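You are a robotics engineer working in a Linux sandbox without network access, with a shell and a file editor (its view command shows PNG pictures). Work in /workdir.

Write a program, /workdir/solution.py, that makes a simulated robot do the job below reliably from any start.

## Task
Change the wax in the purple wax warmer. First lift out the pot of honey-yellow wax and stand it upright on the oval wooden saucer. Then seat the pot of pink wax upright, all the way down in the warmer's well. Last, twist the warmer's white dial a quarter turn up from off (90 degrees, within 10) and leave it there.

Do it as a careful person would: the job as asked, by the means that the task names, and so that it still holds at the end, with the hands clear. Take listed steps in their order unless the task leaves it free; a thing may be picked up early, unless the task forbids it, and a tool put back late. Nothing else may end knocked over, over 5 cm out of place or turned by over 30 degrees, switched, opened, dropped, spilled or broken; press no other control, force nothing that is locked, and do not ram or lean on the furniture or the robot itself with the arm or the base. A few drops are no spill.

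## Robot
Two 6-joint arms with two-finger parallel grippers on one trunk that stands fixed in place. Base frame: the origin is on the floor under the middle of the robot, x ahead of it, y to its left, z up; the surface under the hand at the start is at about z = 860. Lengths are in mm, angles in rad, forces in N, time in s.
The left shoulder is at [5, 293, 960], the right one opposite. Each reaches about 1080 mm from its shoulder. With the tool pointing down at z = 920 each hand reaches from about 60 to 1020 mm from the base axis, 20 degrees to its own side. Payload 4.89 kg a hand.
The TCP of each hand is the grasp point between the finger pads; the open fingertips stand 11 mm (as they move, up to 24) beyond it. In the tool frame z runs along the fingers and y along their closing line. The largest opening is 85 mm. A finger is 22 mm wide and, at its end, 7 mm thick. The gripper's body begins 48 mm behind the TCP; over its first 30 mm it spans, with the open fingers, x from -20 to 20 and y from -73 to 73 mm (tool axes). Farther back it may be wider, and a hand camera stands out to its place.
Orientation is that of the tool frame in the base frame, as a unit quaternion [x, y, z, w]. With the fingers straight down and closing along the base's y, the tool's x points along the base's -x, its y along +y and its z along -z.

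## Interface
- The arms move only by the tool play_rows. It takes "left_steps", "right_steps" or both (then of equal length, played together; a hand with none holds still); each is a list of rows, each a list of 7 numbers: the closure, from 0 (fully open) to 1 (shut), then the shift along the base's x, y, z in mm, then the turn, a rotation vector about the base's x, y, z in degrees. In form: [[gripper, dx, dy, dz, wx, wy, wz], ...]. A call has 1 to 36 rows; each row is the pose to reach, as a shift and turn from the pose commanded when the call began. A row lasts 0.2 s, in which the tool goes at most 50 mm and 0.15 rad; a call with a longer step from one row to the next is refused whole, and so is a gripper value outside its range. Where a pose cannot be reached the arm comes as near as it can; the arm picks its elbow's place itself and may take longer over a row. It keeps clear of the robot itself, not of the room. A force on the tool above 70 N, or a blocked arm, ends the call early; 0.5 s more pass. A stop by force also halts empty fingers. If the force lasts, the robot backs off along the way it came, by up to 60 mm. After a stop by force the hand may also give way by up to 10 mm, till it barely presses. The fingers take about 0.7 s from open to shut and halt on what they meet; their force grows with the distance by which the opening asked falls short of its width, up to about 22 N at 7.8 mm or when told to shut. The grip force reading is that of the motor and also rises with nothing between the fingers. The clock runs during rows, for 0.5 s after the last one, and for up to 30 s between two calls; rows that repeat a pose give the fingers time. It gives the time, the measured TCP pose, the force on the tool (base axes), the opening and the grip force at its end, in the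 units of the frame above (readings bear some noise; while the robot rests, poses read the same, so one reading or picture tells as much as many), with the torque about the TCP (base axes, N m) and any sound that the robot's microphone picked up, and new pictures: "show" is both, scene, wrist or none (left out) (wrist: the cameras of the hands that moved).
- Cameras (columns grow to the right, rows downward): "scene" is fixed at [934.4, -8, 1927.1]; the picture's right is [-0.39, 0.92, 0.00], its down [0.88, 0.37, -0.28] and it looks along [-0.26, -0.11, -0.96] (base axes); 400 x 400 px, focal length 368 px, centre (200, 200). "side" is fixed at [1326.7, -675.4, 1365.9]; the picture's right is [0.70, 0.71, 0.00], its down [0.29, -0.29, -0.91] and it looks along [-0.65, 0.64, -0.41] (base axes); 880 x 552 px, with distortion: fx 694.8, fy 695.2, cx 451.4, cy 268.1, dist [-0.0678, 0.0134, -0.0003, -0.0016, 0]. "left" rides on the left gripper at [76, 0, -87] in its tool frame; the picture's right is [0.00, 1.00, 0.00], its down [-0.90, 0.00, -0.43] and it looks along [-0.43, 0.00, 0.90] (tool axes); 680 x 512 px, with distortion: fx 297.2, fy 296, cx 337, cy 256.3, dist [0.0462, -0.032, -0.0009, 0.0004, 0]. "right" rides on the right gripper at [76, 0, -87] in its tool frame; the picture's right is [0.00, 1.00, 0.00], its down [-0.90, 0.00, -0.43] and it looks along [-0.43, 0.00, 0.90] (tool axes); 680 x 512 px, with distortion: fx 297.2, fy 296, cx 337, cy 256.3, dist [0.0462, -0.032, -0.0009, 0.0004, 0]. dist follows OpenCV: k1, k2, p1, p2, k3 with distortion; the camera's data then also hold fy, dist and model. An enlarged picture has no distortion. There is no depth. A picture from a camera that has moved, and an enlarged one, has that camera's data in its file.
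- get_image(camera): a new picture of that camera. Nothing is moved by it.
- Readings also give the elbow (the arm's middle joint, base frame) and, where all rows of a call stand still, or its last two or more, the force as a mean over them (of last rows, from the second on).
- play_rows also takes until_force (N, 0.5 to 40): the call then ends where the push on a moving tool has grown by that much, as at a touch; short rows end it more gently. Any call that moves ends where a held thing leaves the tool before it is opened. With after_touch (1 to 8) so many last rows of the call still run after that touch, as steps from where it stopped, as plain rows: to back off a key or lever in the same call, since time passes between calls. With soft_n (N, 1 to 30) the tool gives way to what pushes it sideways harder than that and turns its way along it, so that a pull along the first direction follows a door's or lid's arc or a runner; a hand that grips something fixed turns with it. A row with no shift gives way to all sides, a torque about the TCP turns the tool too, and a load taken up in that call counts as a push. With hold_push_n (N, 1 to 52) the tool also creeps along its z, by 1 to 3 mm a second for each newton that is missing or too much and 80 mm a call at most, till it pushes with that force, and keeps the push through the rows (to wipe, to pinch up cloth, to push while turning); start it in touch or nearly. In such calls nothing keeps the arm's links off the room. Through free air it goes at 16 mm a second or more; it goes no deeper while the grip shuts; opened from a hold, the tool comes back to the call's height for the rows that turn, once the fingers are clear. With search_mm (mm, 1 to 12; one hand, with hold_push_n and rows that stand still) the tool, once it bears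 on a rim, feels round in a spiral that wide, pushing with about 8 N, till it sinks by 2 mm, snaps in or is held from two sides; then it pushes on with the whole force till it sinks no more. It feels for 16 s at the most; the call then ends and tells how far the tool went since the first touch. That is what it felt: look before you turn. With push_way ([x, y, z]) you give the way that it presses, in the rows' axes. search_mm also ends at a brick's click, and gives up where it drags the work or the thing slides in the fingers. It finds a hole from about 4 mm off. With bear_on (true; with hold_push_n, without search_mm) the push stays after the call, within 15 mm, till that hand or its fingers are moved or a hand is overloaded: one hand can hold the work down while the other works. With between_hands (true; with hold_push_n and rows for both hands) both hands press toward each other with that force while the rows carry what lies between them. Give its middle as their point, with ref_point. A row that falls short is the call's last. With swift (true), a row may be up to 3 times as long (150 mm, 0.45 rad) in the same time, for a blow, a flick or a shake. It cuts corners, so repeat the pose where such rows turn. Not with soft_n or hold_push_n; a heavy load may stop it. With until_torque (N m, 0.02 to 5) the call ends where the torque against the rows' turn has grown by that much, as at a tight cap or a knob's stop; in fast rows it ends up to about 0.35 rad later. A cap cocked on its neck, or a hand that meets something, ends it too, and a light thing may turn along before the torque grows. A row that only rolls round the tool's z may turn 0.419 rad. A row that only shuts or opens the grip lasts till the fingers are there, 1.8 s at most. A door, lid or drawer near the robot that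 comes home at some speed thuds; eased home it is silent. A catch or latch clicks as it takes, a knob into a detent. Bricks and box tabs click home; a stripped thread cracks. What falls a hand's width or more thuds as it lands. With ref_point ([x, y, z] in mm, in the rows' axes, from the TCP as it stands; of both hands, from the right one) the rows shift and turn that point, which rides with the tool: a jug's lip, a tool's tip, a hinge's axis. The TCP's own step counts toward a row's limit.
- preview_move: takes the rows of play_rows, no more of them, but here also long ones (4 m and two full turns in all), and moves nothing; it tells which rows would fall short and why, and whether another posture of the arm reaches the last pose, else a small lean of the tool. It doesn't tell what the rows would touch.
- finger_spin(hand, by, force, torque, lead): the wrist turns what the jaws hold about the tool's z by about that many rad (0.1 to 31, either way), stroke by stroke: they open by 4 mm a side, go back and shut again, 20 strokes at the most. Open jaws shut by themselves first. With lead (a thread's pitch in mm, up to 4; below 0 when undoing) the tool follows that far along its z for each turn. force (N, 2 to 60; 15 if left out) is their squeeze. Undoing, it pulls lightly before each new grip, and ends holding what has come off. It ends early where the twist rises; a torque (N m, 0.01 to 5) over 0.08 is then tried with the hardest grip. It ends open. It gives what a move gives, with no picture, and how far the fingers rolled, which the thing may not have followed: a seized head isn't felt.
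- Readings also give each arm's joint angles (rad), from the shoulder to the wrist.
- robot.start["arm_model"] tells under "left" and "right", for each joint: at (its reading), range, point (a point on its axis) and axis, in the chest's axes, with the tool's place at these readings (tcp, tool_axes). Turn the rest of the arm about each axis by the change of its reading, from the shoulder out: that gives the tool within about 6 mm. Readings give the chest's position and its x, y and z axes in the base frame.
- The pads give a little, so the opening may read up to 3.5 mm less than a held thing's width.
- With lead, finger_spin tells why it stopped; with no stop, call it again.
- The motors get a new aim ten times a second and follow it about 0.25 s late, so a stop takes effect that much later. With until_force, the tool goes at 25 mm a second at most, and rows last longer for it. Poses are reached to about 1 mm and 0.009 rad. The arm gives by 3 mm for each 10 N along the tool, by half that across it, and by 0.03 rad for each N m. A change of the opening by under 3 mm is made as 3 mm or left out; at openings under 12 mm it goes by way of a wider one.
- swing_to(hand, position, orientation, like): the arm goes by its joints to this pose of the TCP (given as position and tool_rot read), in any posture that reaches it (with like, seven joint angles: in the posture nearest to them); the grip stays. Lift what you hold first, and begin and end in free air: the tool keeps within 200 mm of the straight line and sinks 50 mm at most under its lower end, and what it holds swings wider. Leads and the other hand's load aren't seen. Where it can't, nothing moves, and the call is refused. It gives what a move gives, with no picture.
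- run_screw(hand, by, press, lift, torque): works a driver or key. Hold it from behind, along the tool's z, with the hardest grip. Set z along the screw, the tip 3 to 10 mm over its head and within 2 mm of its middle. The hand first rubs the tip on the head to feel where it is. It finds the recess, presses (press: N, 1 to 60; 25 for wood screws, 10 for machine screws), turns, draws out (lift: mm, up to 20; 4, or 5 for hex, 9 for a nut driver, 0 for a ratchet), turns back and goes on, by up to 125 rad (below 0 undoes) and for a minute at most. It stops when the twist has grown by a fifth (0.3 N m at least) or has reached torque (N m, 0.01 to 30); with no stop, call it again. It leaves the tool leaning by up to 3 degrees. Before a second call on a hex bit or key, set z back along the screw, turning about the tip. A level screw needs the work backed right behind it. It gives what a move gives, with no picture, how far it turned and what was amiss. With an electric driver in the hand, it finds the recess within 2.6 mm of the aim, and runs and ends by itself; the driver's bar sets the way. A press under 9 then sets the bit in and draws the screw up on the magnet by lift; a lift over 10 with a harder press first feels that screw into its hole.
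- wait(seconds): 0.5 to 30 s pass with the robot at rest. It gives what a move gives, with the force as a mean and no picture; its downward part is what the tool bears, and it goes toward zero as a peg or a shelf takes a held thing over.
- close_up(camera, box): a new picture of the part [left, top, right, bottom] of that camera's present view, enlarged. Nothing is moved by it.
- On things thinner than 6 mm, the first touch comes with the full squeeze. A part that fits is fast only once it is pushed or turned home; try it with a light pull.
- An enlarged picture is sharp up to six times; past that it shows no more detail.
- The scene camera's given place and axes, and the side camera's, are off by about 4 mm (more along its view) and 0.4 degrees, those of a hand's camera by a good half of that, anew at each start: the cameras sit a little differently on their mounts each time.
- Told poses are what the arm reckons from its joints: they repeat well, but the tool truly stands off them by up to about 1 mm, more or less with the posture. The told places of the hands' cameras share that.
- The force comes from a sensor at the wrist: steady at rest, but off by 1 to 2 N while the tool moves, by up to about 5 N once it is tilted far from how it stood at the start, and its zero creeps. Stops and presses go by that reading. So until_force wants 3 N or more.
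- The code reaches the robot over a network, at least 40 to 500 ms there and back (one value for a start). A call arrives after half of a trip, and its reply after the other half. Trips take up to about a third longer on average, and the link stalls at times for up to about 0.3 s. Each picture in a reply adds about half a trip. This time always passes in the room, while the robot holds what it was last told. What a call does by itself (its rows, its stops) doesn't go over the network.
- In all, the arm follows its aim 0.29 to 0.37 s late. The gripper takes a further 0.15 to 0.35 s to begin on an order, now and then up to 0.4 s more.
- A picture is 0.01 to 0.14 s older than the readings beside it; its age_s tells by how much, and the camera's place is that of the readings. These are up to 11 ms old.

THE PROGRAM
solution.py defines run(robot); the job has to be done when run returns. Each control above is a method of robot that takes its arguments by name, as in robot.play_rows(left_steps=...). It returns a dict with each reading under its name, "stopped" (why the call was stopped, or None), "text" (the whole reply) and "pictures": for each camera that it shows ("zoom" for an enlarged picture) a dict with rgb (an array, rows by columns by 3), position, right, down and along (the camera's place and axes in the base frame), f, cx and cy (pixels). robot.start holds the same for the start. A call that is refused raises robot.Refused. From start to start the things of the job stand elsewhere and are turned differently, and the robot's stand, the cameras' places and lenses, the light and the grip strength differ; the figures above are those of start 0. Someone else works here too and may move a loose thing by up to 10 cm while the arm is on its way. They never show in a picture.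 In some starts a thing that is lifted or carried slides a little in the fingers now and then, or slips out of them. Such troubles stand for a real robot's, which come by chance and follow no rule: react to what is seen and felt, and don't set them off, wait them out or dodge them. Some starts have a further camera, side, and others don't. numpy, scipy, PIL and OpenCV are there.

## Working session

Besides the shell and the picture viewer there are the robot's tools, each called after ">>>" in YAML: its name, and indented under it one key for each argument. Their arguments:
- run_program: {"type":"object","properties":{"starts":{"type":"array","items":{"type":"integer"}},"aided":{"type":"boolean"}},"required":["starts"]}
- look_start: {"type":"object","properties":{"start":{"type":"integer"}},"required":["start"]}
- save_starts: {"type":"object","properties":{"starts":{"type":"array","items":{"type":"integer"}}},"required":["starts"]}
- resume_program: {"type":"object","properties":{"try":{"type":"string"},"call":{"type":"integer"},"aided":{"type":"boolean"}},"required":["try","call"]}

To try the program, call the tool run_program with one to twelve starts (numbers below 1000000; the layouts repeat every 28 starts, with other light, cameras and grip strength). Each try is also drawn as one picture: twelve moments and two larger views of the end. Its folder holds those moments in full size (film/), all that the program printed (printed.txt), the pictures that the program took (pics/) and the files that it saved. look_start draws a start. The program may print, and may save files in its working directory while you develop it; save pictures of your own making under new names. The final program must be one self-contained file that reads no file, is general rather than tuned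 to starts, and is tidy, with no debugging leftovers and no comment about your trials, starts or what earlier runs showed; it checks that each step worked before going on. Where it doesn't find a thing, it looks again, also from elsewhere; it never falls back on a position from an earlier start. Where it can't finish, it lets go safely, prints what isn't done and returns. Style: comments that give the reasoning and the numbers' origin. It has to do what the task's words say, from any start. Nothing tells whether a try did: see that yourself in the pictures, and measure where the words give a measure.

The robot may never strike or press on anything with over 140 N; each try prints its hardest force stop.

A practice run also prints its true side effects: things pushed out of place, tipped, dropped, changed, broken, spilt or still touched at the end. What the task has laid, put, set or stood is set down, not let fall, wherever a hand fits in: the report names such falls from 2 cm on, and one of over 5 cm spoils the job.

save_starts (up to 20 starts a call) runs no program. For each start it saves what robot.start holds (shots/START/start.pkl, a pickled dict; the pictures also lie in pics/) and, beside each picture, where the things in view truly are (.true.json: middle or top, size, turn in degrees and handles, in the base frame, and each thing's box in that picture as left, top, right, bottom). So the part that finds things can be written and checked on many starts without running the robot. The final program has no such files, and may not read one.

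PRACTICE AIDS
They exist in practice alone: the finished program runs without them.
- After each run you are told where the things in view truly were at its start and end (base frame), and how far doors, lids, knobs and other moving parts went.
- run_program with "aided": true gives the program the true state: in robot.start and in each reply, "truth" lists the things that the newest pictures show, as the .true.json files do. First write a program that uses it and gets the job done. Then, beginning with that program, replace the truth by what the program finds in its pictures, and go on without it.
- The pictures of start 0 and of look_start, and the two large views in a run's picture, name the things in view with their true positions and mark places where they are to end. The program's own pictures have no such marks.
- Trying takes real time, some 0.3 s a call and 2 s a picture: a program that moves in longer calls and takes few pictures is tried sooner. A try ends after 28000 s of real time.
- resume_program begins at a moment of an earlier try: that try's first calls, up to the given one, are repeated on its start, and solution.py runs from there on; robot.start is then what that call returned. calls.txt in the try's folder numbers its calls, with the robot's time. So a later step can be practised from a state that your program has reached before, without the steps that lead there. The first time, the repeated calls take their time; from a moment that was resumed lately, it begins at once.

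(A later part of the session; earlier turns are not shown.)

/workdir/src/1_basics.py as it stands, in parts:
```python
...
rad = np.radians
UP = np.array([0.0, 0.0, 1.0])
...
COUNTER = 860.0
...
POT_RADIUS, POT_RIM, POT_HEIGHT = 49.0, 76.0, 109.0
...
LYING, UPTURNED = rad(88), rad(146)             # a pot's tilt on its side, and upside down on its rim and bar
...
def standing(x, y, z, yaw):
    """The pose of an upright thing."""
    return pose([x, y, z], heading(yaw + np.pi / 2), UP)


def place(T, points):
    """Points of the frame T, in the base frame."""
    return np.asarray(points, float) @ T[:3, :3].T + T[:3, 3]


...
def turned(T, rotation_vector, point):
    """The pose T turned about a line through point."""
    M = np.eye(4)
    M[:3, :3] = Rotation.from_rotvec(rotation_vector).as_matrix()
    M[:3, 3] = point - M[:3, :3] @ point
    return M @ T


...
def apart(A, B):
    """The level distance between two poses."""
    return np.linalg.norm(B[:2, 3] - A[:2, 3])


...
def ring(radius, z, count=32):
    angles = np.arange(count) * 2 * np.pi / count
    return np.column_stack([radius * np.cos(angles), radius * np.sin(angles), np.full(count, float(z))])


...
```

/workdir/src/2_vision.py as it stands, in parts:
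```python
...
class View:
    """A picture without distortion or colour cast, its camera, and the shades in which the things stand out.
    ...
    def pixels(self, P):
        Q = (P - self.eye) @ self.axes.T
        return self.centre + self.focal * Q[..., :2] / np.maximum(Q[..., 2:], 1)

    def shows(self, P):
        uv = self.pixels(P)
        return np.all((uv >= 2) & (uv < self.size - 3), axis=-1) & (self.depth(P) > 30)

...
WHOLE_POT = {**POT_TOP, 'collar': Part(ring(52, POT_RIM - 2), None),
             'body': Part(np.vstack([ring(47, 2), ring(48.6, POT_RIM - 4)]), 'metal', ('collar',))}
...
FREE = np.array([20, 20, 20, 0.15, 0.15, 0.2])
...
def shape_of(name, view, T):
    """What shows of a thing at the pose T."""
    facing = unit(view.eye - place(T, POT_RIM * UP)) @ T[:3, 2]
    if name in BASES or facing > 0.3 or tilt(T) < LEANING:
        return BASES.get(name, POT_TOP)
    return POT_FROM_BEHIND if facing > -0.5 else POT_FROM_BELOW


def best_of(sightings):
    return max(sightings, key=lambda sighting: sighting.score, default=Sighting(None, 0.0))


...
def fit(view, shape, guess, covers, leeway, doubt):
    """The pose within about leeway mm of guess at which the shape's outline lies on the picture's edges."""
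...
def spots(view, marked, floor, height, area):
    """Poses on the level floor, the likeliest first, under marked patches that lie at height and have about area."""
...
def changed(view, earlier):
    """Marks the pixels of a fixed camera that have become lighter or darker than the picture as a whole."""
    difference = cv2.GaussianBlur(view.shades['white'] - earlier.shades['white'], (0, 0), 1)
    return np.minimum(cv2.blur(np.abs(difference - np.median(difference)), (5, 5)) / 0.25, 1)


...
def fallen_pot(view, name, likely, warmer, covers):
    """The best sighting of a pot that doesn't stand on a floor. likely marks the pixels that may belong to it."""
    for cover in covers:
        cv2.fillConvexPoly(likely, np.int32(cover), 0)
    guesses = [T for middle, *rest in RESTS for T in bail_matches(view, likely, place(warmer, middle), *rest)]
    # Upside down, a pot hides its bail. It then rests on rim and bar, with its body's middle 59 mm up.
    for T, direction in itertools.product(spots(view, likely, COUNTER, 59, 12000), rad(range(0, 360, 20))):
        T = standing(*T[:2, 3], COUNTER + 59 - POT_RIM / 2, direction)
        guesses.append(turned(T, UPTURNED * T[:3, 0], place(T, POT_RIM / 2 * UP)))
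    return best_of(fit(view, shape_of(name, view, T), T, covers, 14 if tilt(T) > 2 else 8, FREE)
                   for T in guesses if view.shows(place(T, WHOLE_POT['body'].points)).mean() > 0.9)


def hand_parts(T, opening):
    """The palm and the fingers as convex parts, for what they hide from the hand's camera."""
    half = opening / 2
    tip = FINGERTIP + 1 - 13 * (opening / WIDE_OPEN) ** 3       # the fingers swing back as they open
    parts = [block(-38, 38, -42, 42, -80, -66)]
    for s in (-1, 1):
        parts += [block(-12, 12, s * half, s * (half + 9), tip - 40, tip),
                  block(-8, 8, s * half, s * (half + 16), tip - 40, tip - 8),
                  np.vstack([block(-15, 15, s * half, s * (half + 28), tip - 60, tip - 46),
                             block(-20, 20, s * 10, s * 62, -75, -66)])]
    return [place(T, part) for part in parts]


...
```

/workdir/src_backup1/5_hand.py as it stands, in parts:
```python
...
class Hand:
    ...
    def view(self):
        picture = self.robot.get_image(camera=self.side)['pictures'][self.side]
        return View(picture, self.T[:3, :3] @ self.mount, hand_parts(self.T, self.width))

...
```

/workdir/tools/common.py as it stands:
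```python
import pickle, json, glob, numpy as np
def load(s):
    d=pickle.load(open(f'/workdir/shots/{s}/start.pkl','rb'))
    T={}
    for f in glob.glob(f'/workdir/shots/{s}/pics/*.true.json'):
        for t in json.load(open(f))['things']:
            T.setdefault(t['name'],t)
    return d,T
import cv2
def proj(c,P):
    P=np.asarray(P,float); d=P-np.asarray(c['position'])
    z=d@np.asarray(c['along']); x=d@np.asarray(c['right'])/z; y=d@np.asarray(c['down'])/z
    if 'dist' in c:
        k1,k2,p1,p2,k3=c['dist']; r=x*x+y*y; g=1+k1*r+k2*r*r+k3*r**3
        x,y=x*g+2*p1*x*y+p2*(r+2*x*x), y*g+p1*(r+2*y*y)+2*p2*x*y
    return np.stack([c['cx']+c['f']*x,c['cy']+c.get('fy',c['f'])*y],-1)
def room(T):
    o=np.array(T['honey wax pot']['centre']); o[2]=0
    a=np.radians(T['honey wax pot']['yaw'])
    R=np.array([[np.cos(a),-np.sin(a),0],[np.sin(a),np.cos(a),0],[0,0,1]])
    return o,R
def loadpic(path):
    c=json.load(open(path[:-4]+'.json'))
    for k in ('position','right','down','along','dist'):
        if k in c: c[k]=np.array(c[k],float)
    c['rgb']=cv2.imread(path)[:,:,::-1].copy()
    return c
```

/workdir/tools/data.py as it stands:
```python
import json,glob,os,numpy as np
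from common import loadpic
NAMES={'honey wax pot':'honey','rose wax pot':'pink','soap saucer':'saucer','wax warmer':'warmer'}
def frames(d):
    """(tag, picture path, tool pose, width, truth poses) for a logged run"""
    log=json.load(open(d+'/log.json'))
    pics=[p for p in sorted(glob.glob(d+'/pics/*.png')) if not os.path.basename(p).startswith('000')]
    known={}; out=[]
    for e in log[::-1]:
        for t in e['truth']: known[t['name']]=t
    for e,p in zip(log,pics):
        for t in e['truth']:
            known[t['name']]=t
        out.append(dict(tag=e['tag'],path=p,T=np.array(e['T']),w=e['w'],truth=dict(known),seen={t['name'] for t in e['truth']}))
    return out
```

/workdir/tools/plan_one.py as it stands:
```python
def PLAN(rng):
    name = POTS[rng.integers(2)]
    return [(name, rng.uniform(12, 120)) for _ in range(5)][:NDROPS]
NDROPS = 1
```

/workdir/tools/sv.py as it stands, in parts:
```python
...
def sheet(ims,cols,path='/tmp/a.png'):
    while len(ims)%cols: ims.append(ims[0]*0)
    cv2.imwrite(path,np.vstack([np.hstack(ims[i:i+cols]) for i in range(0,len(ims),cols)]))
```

View /tmp/a.png

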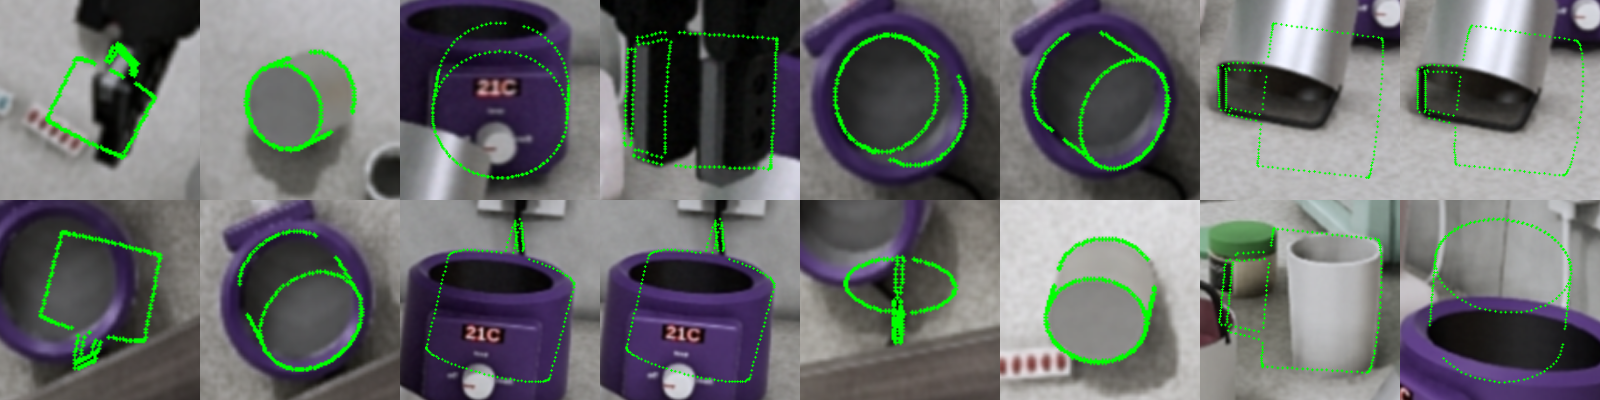

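```bash
cd /workdir; python - <<'P'
exec(open('/workdir/tools/sv.py').read())
ims=[]
for d in ('runs/012_start81','runs/012_start82','runs/011_start71','runs/010_start78'):
    v=View(loadpic(sorted(glob.glob(d+'/pics/*_scene.png'))[-1])); e=View(loadpic(d+'/pics/000_scene.png'))
    c=changed(v,e); im=cv2.cvtColor(np.uint8(c*255),cv2.COLOR_GRAY2BGR)
    for T in spots(v,c,860,59,12000): cv2.circle(im,tuple(int(x) for x in v.pixels(T[:3,3]+59*UP)),3,(0,0,255),-1)
    ims.append(im)
sheet(ims,4)
P
```

```text
(no output)
```

View /tmp/a.png

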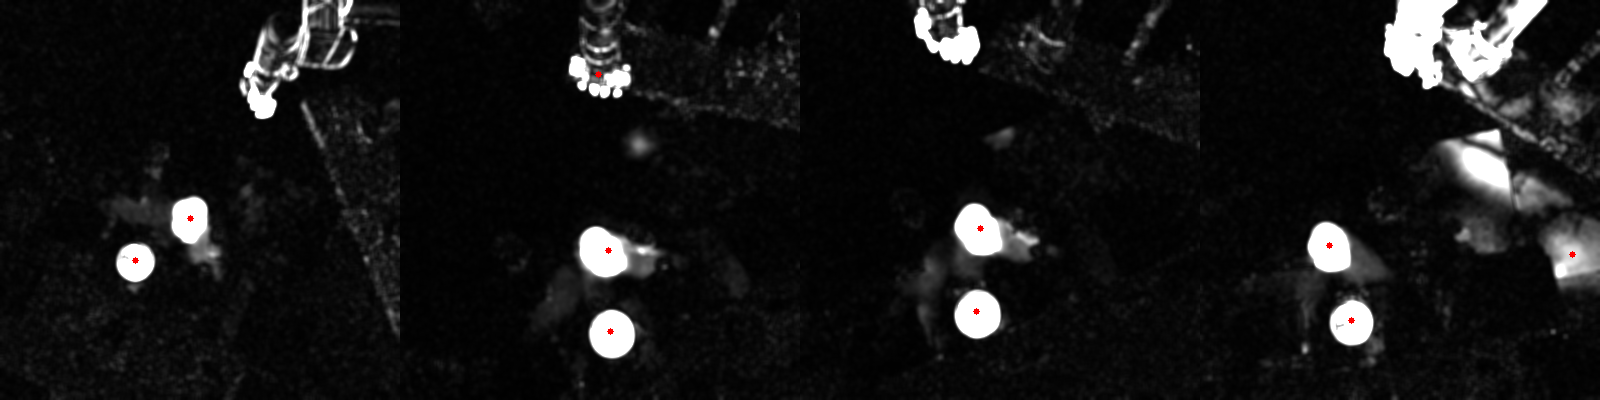

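```bash
cd /workdir; python - <<'P'
def cut(path, a, z, new):
    s=open(path).read(); i=s.index(a); k=s.index(z,i); open(path,'w').write(s[:i]+new+s[k:])
cut('src/2_vision.py',"    # Upside down, a pot hides","def hand_parts(",'''    # Upside down, a pot hides its bail. Its body's middle is then 59 mm up, and near the middle of a patch that may
    # take in its shadow too.
    places = [T[:2, 3] + shift[:2] for T in spots(view, likely, COUNTER, 59, 12000) if apart(T, warmer) > 120
              for shift in (np.zeros(3), *ring(22, 0, 6))]
    for (x, y), direction in itertools.product(places, rad(range(0, 360, 30))):
        T = standing(x, y, COUNTER + 59 - POT_RIM / 2, direction)
        guesses.append(turned(T, UPTURNED * T[:3, 0], place(T, POT_RIM / 2 * UP)))
    return best_of(fit(view, shape_of(name, view, T), T, covers, 10, FREE)
                   for T in guesses if view.shows(place(T, WHOLE_POT['body'].points)).mean() > 0.9)


''')
P
(python /tmp/t8.py runs/012_start81 runs/012_start82  > /tmp/o1 2>&1 &
python /tmp/t8.py runs/011_start71 runs/010_start78 > /tmp/o4 2>&1 &
python /tmp/t8.py runs/012_start72 runs/012_start74 runs/010_start71 > /tmp/o2 2>&1 &
python /tmp/t8.py runs/010_start74 runs/010_start75 runs/010_start77 > /tmp/o3 2>&1 & wait); cat /tmp/o1 /tmp/o4 /tmp/o2 /tmp/o3; tools/build.sh tools/log.py tools/drop.py tools/plan_one.py
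```

```text
012_start81 tilt 146 ri 0.24 e139 t0 | ri 0.39 e301 t90 | ri 0.48 e104 t0 | ri 0.52 e289 t88 | sc 0.66 e306 t146 | sc 0.98 e9 t146 | si 0.64 e224 t90 | si 0.65 e276 t90 15.1s
012_start82 tilt 146 ri 0.32 e191 t17 | ri 0.60 e245 t85 | ri 0.57 e182 t18 | ri 0.41 e306 t95 | sc 0.66 e88 t90 | sc 0.93 e18 t146 | si 0.54 e307 t89 | si 0.54 e93 t83 12.4s
011_start71 tilt 146 ri 0.24 e194 t22 | ri 0.36 e290 t97 | ri 0.35 e140 t0 | ri 0.38 e306 t97 | sc 0.62 e301 t89 | sc 0.98 e7 t146 | si 0.58 e187 t33 | si 0.59 e188 t33 15.4s
010_start78 tilt 146 ri 0.28 e238 t25 | ri 0.41 e404 t89 | ri 0.45 e163 t0 | ri 0.58 e414 t91 | sc 0.60 e46 t95 | sc 0.96 e6 t146 | si 0.64 e276 t85 | si 0.43 e422 t152 14.9s
012_start72 tilt 90 ri 0.27 e145 t16 | ri 0.92 e30 t89 | ri 0.89 e33 t89 | ri 0.64 e39 t90 | ri 0.94 e34 t89 | sc 0.58 e169 t90 | sc 0.91 e28 t87 | si 0.98 e27 t89 | si 0.98 e27 t89 16.0s
012_start74 tilt 88 ri 0.41 e101 t90 | ri 0.30 e386 t88 | ri 0.97 e5 t89 | ri 0.98 e4 t91 | ri 0.86 e49 t0 | sc 0.63 e274 t85 | sc 0.85 e8 t87 | si 0.52 e288 t51 | si 0.56 e331 t147 8.4s
010_start71 tilt 88 ri 0.25 e150 t20 | ri 0.38 e312 t98 | ri 0.94 e9 t89 | ri 0.93 e12 t90 | sc 0.81 e11 t86 | sc 0.88 e10 t87 | si 0.97 e13 t89 | si 0.94 e15 t89 7.0s
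010_start74 tilt 88 ri 0.44 e129 t87 | ri 0.28 e411 t87 | ri 0.97 e7 t89 | ri 0.93 e3 t91 | sc 0.78 e8 t87 | sc 0.90 e6 t87 | si 0.86 e6 t89 | si 0.94 e6 t89 14.4s
010_start75 tilt 88 ri 0.15 e127 t0 | ri 0.34 e402 t86 | ri 0.43 e221 t12 | ri 0.48 e213 t13 | sc 0.65 e81 t86 | sc 0.80 e16 t91 | si 0.97 e3 t89 | si 0.90 e6 t88 9.8s
010_start77 tilt 88 ri 0.36 e189 t0 | ri 0.95 e10 t86 | ri 0.47 e208 t97 | ri 0.50 e180 t0 | sc 0.95 e8 t89 | sc 0.95 e8 t89 | si 0.65 e25 t96 | si 0.66 e150 t88 7.8s
1503 solution.py
```

>>> run_program:
  starts: [74,81,82,83]
  aided: true

```text
start 74: the program ran to its end; ended at 385 s after 167 calls; force stops 0; side effects: none; picture: runs/013_start74/film.png
truly, at the start (base frame, mm): honey wax pot middle [997.0, -148.0, 948.0], turned -45.0 degrees; soap saucer middle [405.0, -185.0, 864.0], turned 63.0 degrees; rose wax pot middle [756.0, -487.0, 915.0], turned 17.0 degrees; wax warmer well top [997.0, -148.0, 894.0], turned -45.0 degrees; wax warmer dial middle [931.0, -215.0, 898.0], turned to 0.0 degrees (shut 0.0, open 180.0); skin care fridge door middle [584.0, 103.0, 991.0], turned to 0.0 degrees (shut 0.0, open 110.0); clay mask jar cap middle [566.0, -42.0, 902.0], turned -45.0 degrees; skin care fridge middle [668.0, 187.0, 995.0], turned -45.0 degrees; jade face stone middle [500.0, 26.0, 864.0], turned -30.0 degrees; clay mask jar middle [566.0, -42.0, 882.0], turned -45.0 degrees; facial steamer nozzle middle [786.0, -49.0, 1044.0], turned to 0.2 degrees (shut -25.0, open 20.0); jewellery chest bottom drawer middle [743.0, 263.0, 1285.0], slid to 0.0 (shut 0.0, open 90.0); jewellery chest middle drawer middle [743.0, 263.0, 1327.0], slid to 0.0 (shut 0.0, open 90.0); jewellery chest middle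 [746.0, 265.0, 1335.0], turned -45.0 degrees; face wash bottle middle [841.0, 141.0, 1342.0], turned -46.0 degrees; filling cup middle [693.0, -141.0, 903.0], turned -45.0 degrees
truly, at the end (base frame, mm): honey wax pot middle [404.0, -184.0, 924.0], turned 1.0 degrees; soap saucer middle [405.0, -185.0, 864.0], turned 63.0 degrees; rose wax pot middle [1000.0, -147.0, 949.0], turned -78.0 degrees; wax warmer well top [1000.0, -147.0, 894.0], turned -43.0 degrees; wax warmer dial middle [935.0, -215.0, 898.0], turned to 89.6 degrees (shut 0.0, open 180.0); skin care fridge door middle [584.0, 103.0, 991.0], turned to 0.0 degrees (shut 0.0, open 110.0); clay mask jar cap middle [566.0, -42.0, 902.0], turned -45.0 degrees; skin care fridge middle [668.0, 187.0, 995.0], turned -45.0 degrees; jade face stone middle [500.0, 26.0, 864.0], turned -30.0 degrees; clay mask jar middle [566.0, -42.0, 882.0], turned -45.0 degrees; facial steamer nozzle middle [786.0, -49.0, 1044.0], turned to 0.2 degrees (shut -25.0, open 20.0); jewellery chest bottom drawer middle [743.0, 263.0, 1285.0], slid to 0.0 (shut 0.0, open 90.0); jewellery chest middle drawer middle [743.0, 263.0, 1327.0], slid to 0.0 (shut 0.0, open 90.0); jewellery chest middle [746.0, 265.0, 1335.0], turned -45.0 degrees; face wash bottle middle [841.0, 141.0, 1342.0], turned -46.0 degrees; filling cup middle [693.0, -141.0, 903.0], turned -45.0 degrees
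truly, parts that move: wax warmer dial turns from 0 (shut) to 180 (open) degrees: 0 at the start, 0 to 89.7 on the way, 89.6 at the end; skin care fridge door turns from 0 (shut) to 110 (open) degrees: 0 at the start, 0 to 0 on the way, 0 at the end; facial steamer nozzle turns from -25 (shut) to 20 (open) degrees: 0.2 at the start, 0.2 to 0.2 on the way, 0.2 at the end; jewellery chest bottom drawer slides from 0 (shut) to 90 (open) mm: 0 at the start, 0 to 0 on the way, 0 at the end; jewellery chest middle drawer slides from 0 (shut) to 90 (open) mm: 0 at the start, 0 to 0 on the way, 0 at the end; facial steamer switch turns from -11 (shut) to 11 (open) degrees: -11 at the start, -11 to -11 on the way, -11 at the end; night mask tube flip top turns from 0 (shut) to 150 (open) degrees: -0 at the start, -0 to -0 on the way, -0 at the end
Done: stand the pot of honey wax on the saucer.
Trying again: the pot of pink wax is no longer where it was.
Trying again: the pot of pink wax slipped out of the fingers.
Trying again: the pot of pink wax slipped out of the fingers.
  DROP pink 116
  truth rose wax pot [851.0, -251.0, 908.0] tilt 88
Trying again: the pot of pink wax slipped out of the fingers.
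  truth rose wax pot [894.0, -270.0, 1016.0] tilt 68
Trying again: there is no room to carry the pot of pink wax as it is held.
  truth rose wax pot [908.0, -241.0, 1053.0] tilt 38
Trying again: there is no room to carry the pot of pink wax as it is held.
  truth rose wax pot [895.0, -316.0, 951.0] tilt 14
Done: seat the pot of pink wax in the warmer.
Done: turn the dial a quarter turn up.

start 81: the program ran to its end; ended at 1493 s after 497 calls; force stops 0; side effects: wax pot honey tipped; wax pot honey was dropped, not set down; picture: runs/013_start81/film.png
truly, at the start (base frame, mm): honey wax pot middle [1032.0, -113.0, 948.0], turned -45.0 degrees; soap saucer middle [535.0, -215.0, 864.0], turned -149.0 degrees; rose wax pot middle [853.0, -479.0, 915.0], turned 21.0 degrees; wax warmer well top [1032.0, -113.0, 894.0], turned -45.0 degrees; wax warmer dial middle [966.0, -180.0, 898.0], turned to 0.0 degrees (shut 0.0, open 180.0); skin care fridge door middle [620.0, 138.0, 991.0], turned to 0.0 degrees (shut 0.0, open 110.0); clay mask jar cap middle [601.0, -7.0, 902.0], turned -45.0 degrees; jade face stone middle [535.0, 61.0, 864.0], turned -30.0 degrees; clay mask jar middle [601.0, -7.0, 882.0], turned -45.0 degrees; eye gel jar middle [672.0, 247.0, 1010.0], turned -45.0 degrees; serum bottle middle [728.0, 191.0, 1030.0], turned -45.0 degrees; skin care fridge middle [704.0, 223.0, 995.0], turned -45.0 degrees
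truly, at the end (base frame, mm): honey wax pot middle [820.0, -237.0, 904.0], turned -74.0 degrees; soap saucer middle [535.0, -215.0, 864.0], turned -149.0 degrees; rose wax pot middle [853.0, -479.0, 915.0], turned 21.0 degrees; wax warmer well top [1032.0, -113.0, 894.0], turned -45.0 degrees; wax warmer dial middle [966.0, -180.0, 898.0], turned to 0.0 degrees (shut 0.0, open 180.0); skin care fridge door middle [620.0, 138.0, 991.0], turned to 0.0 degrees (shut 0.0, open 110.0); clay mask jar cap middle [601.0, -7.0, 902.0], turned -45.0 degrees; jade face stone middle [535.0, 61.0, 864.0], turned -30.0 degrees; clay mask jar middle [601.0, -7.0, 882.0], turned -45.0 degrees; eye gel jar middle [672.0, 247.0, 1010.0], turned -45.0 degrees; serum bottle middle [728.0, 191.0, 1030.0], turned -45.0 degrees; skin care fridge middle [704.0, 223.0, 995.0], turned -45.0 degrees
truly, parts that move: wax warmer dial turns from 0 (shut) to 180 (open) degrees: 0 at the start, 0 to 0 on the way, 0 at the end; skin care fridge door turns from 0 (shut) to 110 (open) degrees: 0 at the start, 0 to 0 on the way, 0 at the end; facial steamer nozzle turns from -25 (shut) to 20 (open) degrees: 0.2 at the start, 0.2 to 0.2 on the way, 0.2 at the end; facial steamer switch turns from -11 (shut) to 11 (open) degrees: -11 at the start, -11 to -11 on the way, -11 at the end
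  DROP honey 102
  truth honey wax pot [813.0, -241.0, 904.0] tilt 146
Trying again: the pot of honey wax slipped out of the fingers.
Trying again: the pot of honey wax was not seen to stay in one place.
Trying again: the pot of honey wax was not seen to stay in one place.
Trying again: the pot of honey wax was not seen to stay in one place.
Trying again: the pot of honey wax was not seen to stay in one place.
Trying again: the pot of honey wax was not seen to stay in one place.
Trying again: the pot of honey wax was not seen to stay in one place.
Trying again: the pot of honey wax was not seen to stay in one place.
Giving up: it went wrong 8 times.
Not done: stand the pot of honey wax on the saucer.
Not done: seat the pot of pink wax in the warmer.
Not done: turn the dial a quarter turn up.

start 82: the program ran to its end; ended at 146 s after 77 calls; force stops 0; side effects: none; picture: runs/013_start82/film.png
truly, at the start (base frame, mm): honey wax pot middle [1068.0, -148.0, 948.0], turned -45.0 degrees; soap saucer middle [587.0, -334.0, 864.0], turned -78.0 degrees; rose wax pot middle [903.0, -520.0, 915.0], turned -179.0 degrees; wax warmer well top [1068.0, -148.0, 894.0], turned -45.0 degrees; wax warmer dial middle [1001.0, -215.0, 898.0], turned to 0.0 degrees (shut 0.0, open 180.0); skin care fridge door middle [655.0, 103.0, 991.0], turned to 0.0 degrees (shut 0.0, open 110.0); jade face stone middle [570.0, 26.0, 864.0], turned -30.0 degrees; eye gel jar cap middle [707.0, 212.0, 1026.0], turned -45.0 degrees; clay mask jar cap middle [636.0, -42.0, 902.0], turned -45.0 degrees; eye gel jar middle [707.0, 212.0, 1010.0], turned -45.0 degrees; clay mask jar middle [636.0, -42.0, 882.0], turned -45.0 degrees
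truly, at the end (base frame, mm): honey wax pot middle [586.0, -333.0, 924.0], turned -81.0 degrees; soap saucer middle [587.0, -334.0, 864.0], turned -78.0 degrees; rose wax pot middle [1071.0, -146.0, 949.0], turned -90.0 degrees; wax warmer well top [1070.0, -146.0, 894.0], turned -48.0 degrees; wax warmer dial middle [1001.0, -209.0, 898.0], turned to 89.8 degrees (shut 0.0, open 180.0); skin care fridge door middle [655.0, 103.0, 991.0], turned to 0.0 degrees (shut 0.0, open 110.0); jade face stone middle [570.0, 26.0, 864.0], turned -30.0 degrees; eye gel jar cap middle [707.0, 212.0, 1026.0], turned -45.0 degrees; clay mask jar cap middle [636.0, -42.0, 902.0], turned -45.0 degrees; eye gel jar middle [707.0, 212.0, 1010.0], turned -45.0 degrees; clay mask jar middle [636.0, -42.0, 882.0], turned -45.0 degrees
truly, parts that move: wax warmer dial turns from 0 (shut) to 180 (open) degrees: 0 at the start, 0 to 89.8 on the way, 89.8 at the end; skin care fridge door turns from 0 (shut) to 110 (open) degrees: 0 at the start, 0 to 0 on the way, 0 at the end; facial steamer nozzle turns from -25 (shut) to 20 (open) degrees: 0.2 at the start, 0.2 to 0.2 on the way, 0.2 at the end; facial steamer switch turns from -11 (shut) to 11 (open) degrees: -11 at the start, -11 to -11 on the way, -11 at the end; nail remover flip top turns from 0 (shut) to 150 (open) degrees: -0 at the start, -0 to -0 on the way, -0 at the end; night mask tube flip top turns from 0 (shut) to 150 (open) degrees: -0 at the start, -0 to -0 on the way, -0 at the end; make-up chest top drawer slides from 0 (shut) to 540 (open) mm: 0 at the start, 0 to 0 on the way, 0 at the end
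  DROP honey 119
  truth honey wax pot [901.0, -219.0, 908.0] tilt 88
Trying again: the pot of honey wax slipped out of the fingers.
  truth honey wax pot [904.0, -228.0, 945.0] tilt 12
Done: stand the pot of honey wax on the saucer.
Done: seat the pot of pink wax in the warmer.
Done: turn the dial a quarter turn up.

start 83: the program ran to its end; ended at 288 s after 298 calls; force stops 0; side effects: none; picture: runs/013_start83/film.png
truly, at the start (base frame, mm): honey wax pot middle [997.0, -148.0, 948.0], turned -45.0 degrees; soap saucer middle [464.0, -168.0, 864.0], turned 47.0 degrees; rose wax pot middle [746.0, -383.0, 915.0], turned -59.0 degrees; wax warmer well top [997.0, -148.0, 894.0], turned -45.0 degrees; wax warmer dial middle [931.0, -215.0, 898.0], turned to 0.0 degrees (shut 0.0, open 180.0); skin care fridge door middle [584.0, 103.0, 991.0], turned to 0.0 degrees (shut 0.0, open 110.0); clay mask jar cap middle [566.0, -42.0, 902.0], turned -45.0 degrees; jade face stone middle [500.0, 26.0, 864.0], turned -30.0 degrees; clay mask jar middle [566.0, -42.0, 882.0], turned -45.0 degrees; skin care fridge middle [668.0, 187.0, 995.0], turned -45.0 degrees; facial steamer nozzle middle [786.0, -49.0, 1044.0], turned to 0.2 degrees (shut -25.0, open 20.0); filling cup middle [693.0, -141.0, 903.0], turned -45.0 degrees; jewellery chest bottom drawer middle [743.0, 263.0, 1285.0], slid to 0.0 (shut 0.0, open 90.0); facial steamer switch middle [763.0, -26.0, 902.0], turned to -11.0 degrees (shut -11.0, open 11.0); jewellery chest middle drawer middle [743.0, 263.0, 1327.0], slid to 0.0 (shut 0.0, open 90.0); jewellery chest middle [746.0, 265.0, 1335.0], turned -45.0 degrees
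truly, at the end (base frame, mm): honey wax pot middle [997.0, -148.0, 948.0], turned -45.0 degrees; soap saucer middle [464.0, -168.0, 864.0], turned 47.0 degrees; rose wax pot middle [746.0, -383.0, 915.0], turned -59.0 degrees; wax warmer well top [997.0, -148.0, 894.0], turned -45.0 degrees; wax warmer dial middle [931.0, -215.0, 898.0], turned to 0.0 degrees (shut 0.0, open 180.0); skin care fridge door middle [584.0, 103.0, 991.0], turned to 0.0 degrees (shut 0.0, open 110.0); clay mask jar cap middle [566.0, -42.0, 902.0], turned -45.0 degrees; jade face stone middle [500.0, 26.0, 864.0], turned -30.0 degrees; clay mask jar middle [566.0, -42.0, 882.0], turned -45.0 degrees; skin care fridge middle [668.0, 187.0, 995.0], turned -45.0 degrees; facial steamer nozzle middle [786.0, -49.0, 1044.0], turned to 0.2 degrees (shut -25.0, open 20.0); lipstick middle [1032.0, -66.0, 1304.0], turned 0.0 degrees; lipstick cap middle [1032.0, -66.0, 1321.0], turned 0.0 degrees; nail polish bottle cap middle [1113.0, -95.0, 1321.0], turned 22.0 degrees; nail polish bottle middle [1113.0, -95.0, 1290.0], turned 22.0 degrees; filling cup middle [693.0, -141.0, 903.0], turned -45.0 degrees
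truly, parts that move: wax warmer dial turns from 0 (shut) to 180 (open) degrees: 0 at the start, 0 to 0 on the way, 0 at the end; skin care fridge door turns from 0 (shut) to 110 (open) degrees: 0 at the start, 0 to 0 on the way, 0 at the end; facial steamer nozzle turns from -25 (shut) to 20 (open) degrees: 0.2 at the start, 0.2 to 0.2 on the way, 0.2 at the end; jewellery chest bottom drawer slides from 0 (shut) to 90 (open) mm: 0 at the start, 0 to 0 on the way, 0 at the end; facial steamer switch turns from -11 (shut) to 11 (open) degrees: -11 at the start, -11 to -11 on the way, -11 at the end; jewellery chest middle drawer slides from 0 (shut) to 90 (open) mm: 0 at the start, 0 to 0 on the way, 0 at the end
Trying again: the pot of honey wax was not seen to stay in one place.
Trying again: the pot of honey wax was not seen to stay in one place.
Trying again: the pot of honey wax was not seen to stay in one place.
Trying again: the pot of honey wax was not seen to stay in one place.
Trying again: the pot of honey wax was not seen to stay in one place.
Trying again: the pot of honey wax was not seen to stay in one place.
Trying again: the pot of honey wax was not seen to stay in one place.
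Trying again: the pot of honey wax was not seen to stay in one place.
Giving up: it went wrong 8 times.
Not done: stand the pot of honey wax on the saucer.
Not done: seat the pot of pink wax in the warmer.
Not done: turn the dial a quarter turn up.
```

```bash
cd /workdir; ls; ls runs | tail -20; wc -l src/*; cat runs/013_start83/log.txt | head -120
```

```text
__pycache__
dev
pics
runs
shots
solution.py
src
src_backup1
start0
tools
010_start76
010_start77
010_start78
011_start71
011_start72
011_start73
011_start74
011_start75
011_start76
011_start77
012_start72
012_start73
012_start74
012_start76
012_start81
012_start82
013_start74
013_start81
013_start82
013_start83
  148 src/1_basics.py
  352 src/2_vision.py
  170 src/3_room.py
  194 src/4_plan.py
   67 src/5_hand.py
  121 src/6_watch.py
  331 src/7_job.py
 1383 total
SURVEY
  search    warmer n2 s0.89 [ 992.3 -148.8  859.9] y-45 t0.0 (0.3s)
  spot warmer s0.89 [ 992.3 -148.8  859.9] y-45 t0.0 (0.3s)
  search    warmer n1 s0.97 [ 991.7 -148.8  863.5] y-45 t0.1 (0.2s)
  zoom_in warmer True [ 991.7 -148.8  860. ] y-45 t0.0 (0.2s)
  search    saucer n3 s1.00 [ 461.3 -167.7  860. ] y44 t0.0 (0.1s)
  spot saucer s1.00 [ 461.3 -167.7  860. ] y44 t0.0 (0.1s)
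  search    saucer n1 s1.00 [ 463.1 -168.6  870.1] y47 t0.0 (0.0s)
  zoom_in saucer True [ 463.1 -168.6  860. ] y47 t0.0 (0.0s)
  search    honey n1 s0.69 [ 994.3 -148.3  894. ] y137 t0.0 (0.1s)
  spot honey s0.69 [ 994.3 -148.3  894. ] y137 t0.0 (0.1s)
  search    honey n1 s0.92 [ 992.6 -148.9  893.1] y135 t0.0 (0.1s)
  zoom_in honey True [ 992.6 -148.9  894. ] y135 t0.0 (0.1s)
  search    pink n2 s0.80 [ 742.4 -381.9  860. ] y122 t0.0 (0.1s)
  spot pink s0.80 [ 742.4 -381.9  860. ] y122 t0.0 (0.2s)
  search    pink n1 s0.94 [ 742.1 -382.1  862.2] y122 t0.0 (0.1s)
  zoom_in pink True [ 742.1 -382.1  860. ] y122 t0.0 (0.1s)
REACH_FOR honey saucer
  plan_grasp [42. 46.] (-1, 27) (0.5s)
  plan_travel n22 m67 (0.0s)
   t6.9 n16 [ 951.7 -226.8 1100.5] err 0.7 0.005 w17.3 F[-1.1, 0.5, 0.9] 
  view #0
  search    honey n2 s0.65 [ 996.8 -147.2  893.2] y135 t0.0 (0.2s)
  spot honey s0.65 [ 996.8 -147.2  893.2] y135 t0.0 (0.5s)
  see honey False [ 992.6 -148.9  894. ] y135 t0.0 (0.5s)
FIND honey
  view #1
  search    honey n2 s0.63 [ 996.8 -147.3  893.2] y135 t0.0 (0.2s)
  spot honey s0.64 [ 996.8 -147.3  893.2] y135 t0.0 (0.5s)
  see honey False [ 992.6 -148.9  894. ] y135 t0.0 (0.5s)
  search    honey n1 s0.58 [ 993.7 -150.7  894. ] y147 t0.0 (0.1s)
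  spot honey s0.66 [ 995.1 -148.4  894. ] y139 t0.0 (0.3s)
  plan_grasp [42. 46.] (-1, 27) (0.5s)
  plan_travel n6 m76 (0.0s)
   t10.8 n3 [ 952.3 -228.4 1101.3] err 1.2 0.008 w17.3 F[-1.1, 1.1, 1.4] 
  view #2
  search    honey n2 s0.65 [ 996.6 -147.5  893.2] y135 t0.0 (0.2s)
  spot honey s0.66 [ 996.5 -147.5  893.2] y135 t0.0 (0.4s)
  see honey False [ 992.6 -148.9  894. ] y135 t0.0 (0.4s)
FIND honey
  view #3
  search    honey n2 s0.65 [ 996.6 -147.4  893.2] y135 t0.0 (0.2s)
  spot honey s0.65 [ 996.6 -147.4  893.2] y135 t0.0 (0.4s)
  see honey False [ 992.6 -148.9  894. ] y135 t0.0 (0.4s)
  search    honey n1 s0.65 [ 994.8 -148.2  894. ] y140 t0.0 (0.1s)
  spot honey s0.66 [ 995.4 -148.6  894. ] y139 t0.0 (0.3s)
  plan_grasp [42. 46.] (-1, 27) (0.5s)
  plan_travel n6 m76 (0.0s)
   t14.4 n3 [ 951.6 -226.9 1101.5] err 0.8 0.004 w17.3 F[-0.9, 0.4, 1.5] 
  view #4
  search    honey n2 s0.64 [ 996.3 -147.6  893.1] y135 t0.0 (0.2s)
  spot honey s0.64 [ 996.3 -147.6  893.1] y135 t0.0 (0.4s)
  see honey False [ 992.6 -148.9  894. ] y135 t0.0 (0.4s)
FIND honey
  view #5
  search    honey n2 s0.64 [ 996.2 -147.5  893.1] y135 t0.0 (0.2s)
  spot honey s0.64 [ 996.2 -147.6  893.1] y135 t0.0 (0.4s)
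  see honey False [ 992.6 -148.9  894. ] y135 t0.0 (0.4s)
  search    honey n1 s0.62 [ 993.3 -148.9  894. ] y138 t0.0 (0.1s)
  spot honey s0.65 [ 995.1 -148.3  894. ] y139 t0.0 (0.2s)
  plan_grasp [42. 46.] (-1, 27) (0.5s)
  plan_travel n6 m76 (0.0s)
   t17.9 n3 [ 952.5 -227.2 1100.5] err 0.7 0.004 w17.3 F[-1.2, 0.7, 2.0] 
  view #6
  search    honey n2 s0.64 [ 996.6 -147.4  893.1] y135 t0.0 (0.2s)
  spot honey s0.64 [ 996.6 -147.4  893.1] y135 t0.0 (0.4s)
  see honey False [ 992.6 -148.9  894. ] y135 t0.0 (0.4s)
FIND honey
  view #7
  search    honey n2 s0.64 [ 996.7 -147.5  893.1] y135 t0.0 (0.2s)
  spot honey s0.64 [ 996.7 -147.5  893.1] y135 t0.0 (0.4s)
  see honey False [ 992.6 -148.9  894. ] y135 t0.0 (0.4s)
  search    honey n1 s0.51 [ 992.8 -151.6  894. ] y160 t0.0 (0.1s)
  spot honey s0.65 [ 995.3 -148.6  894. ] y139 t0.0 (0.3s)
  plan_grasp [42. 46.] (-1, 27) (0.5s)
  plan_travel n6 m76 (0.0s)
   t21.5 n3 [ 951.4 -227.1 1100.3] err 0.9 0.010 w17.3 F[-0.5, 0.8, 1.0] 
  view #8
  search    honey n2 s0.64 [ 996.7 -147.2  893.2] y135 t0.0 (0.2s)
  spot honey s0.65 [ 996.7 -147.3  893.2] y135 t0.0 (0.4s)
  see honey False [ 992.6 -148.9  894. ] y135 t0.0 (0.4s)
FIND honey
  view #9
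  search    honey n2 s0.64 [ 996.7 -147.2  893.2] y135 t0.0 (0.2s)
  spot honey s0.65 [ 996.5 -147.5  893.2] y135 t0.0 (0.4s)
  see honey False [ 992.6 -148.9  894. ] y135 t0.0 (0.4s)
  search    honey n1 s0.60 [ 993.4 -150.7  894. ] y147 t0.0 (0.1s)
  spot honey s0.65 [ 994.7 -148.   894. ] y140 t0.0 (0.3s)
  plan_grasp [42. 46.] (-1, 27) (0.5s)
  plan_travel n6 m76 (0.0s)
   t25.0 n3 [ 952.4 -228.3 1101.3] err 1.1 0.004 w17.3 F[-0.9, 1.1, 0.9] 
  view #10
  search    honey n2 s0.66 [ 996.8 -147.4  893.2] y135 t0.0 (0.2s)
  spot honey s0.66 [ 996.8 -147.4  893.2] y135 t0.0 (0.4s)
  see honey False [ 992.6 -148.9  894. ] y135 t0.0 (0.4s)
FIND honey
  view #11
  search    honey n2 s0.69 [ 996.6 -147.4  893.2] y135 t0.0 (0.2s)
  spot honey s0.69 [ 996.6 -147.4  893.2] y135 t0.0 (0.4s)
  see honey False [ 992.6 -148.9  894. ] y135 t0.0 (0.4s)
  search    honey n1 s0.63 [ 994.8 -148.3  894. ] y140 t0.0 (0.1s)
  spot honey s0.65 [ 995.5 -149.   894. ] y139 t0.0 (0.3s)
  plan_grasp [42. 46.] (-1, 27) (0.5s)
  plan_travel n6 m76 (0.0s)
   t28.6 n3 [ 952.6 -227.1 1101.2] err 0.8 0.004 w17.3 F[-0.7, 0.5, 0.4] 
  view #12
  search    honey n2 s0.64 [ 996.4 -147.3  893.2] y135 t0.0 (0.2s)
  spot honey s0.64 [ 996.4 -147.3  893.2] y135 t0.0 (0.4s)
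  see honey False [ 992.6 -148.9  894. ] y135 t0.0 (0.4s)
FIND honey
  view #13
  search    honey n2 s0.62 [ 996.5 -147.3  893.1] y135 t0.1 (0.2s)
  spot honey s0.63 [ 996.6 -147.3  893.1] y135 t0.0 (0.4s)
  see honey False [ 992.6 -148.9  894. ] y135 t0.0 (0.4s)
  search    honey n1 s0.58 [ 993.6 -150.9  894. ] y147 t0.0 (0.1s)
  spot honey s0.67 [ 995.4 -148.7  894. ] y139 t0.0 (0.2s)
  plan_grasp [42. 46.] (-1, 27) (0.5s)
  plan_travel n6 m76 (0.0s)
   t32.1 n3 [ 951.4 -227.  1101.3] err 0.8 0.006 w17.3 F[-0.7, 0.9, 1.0] 
  view #14
```

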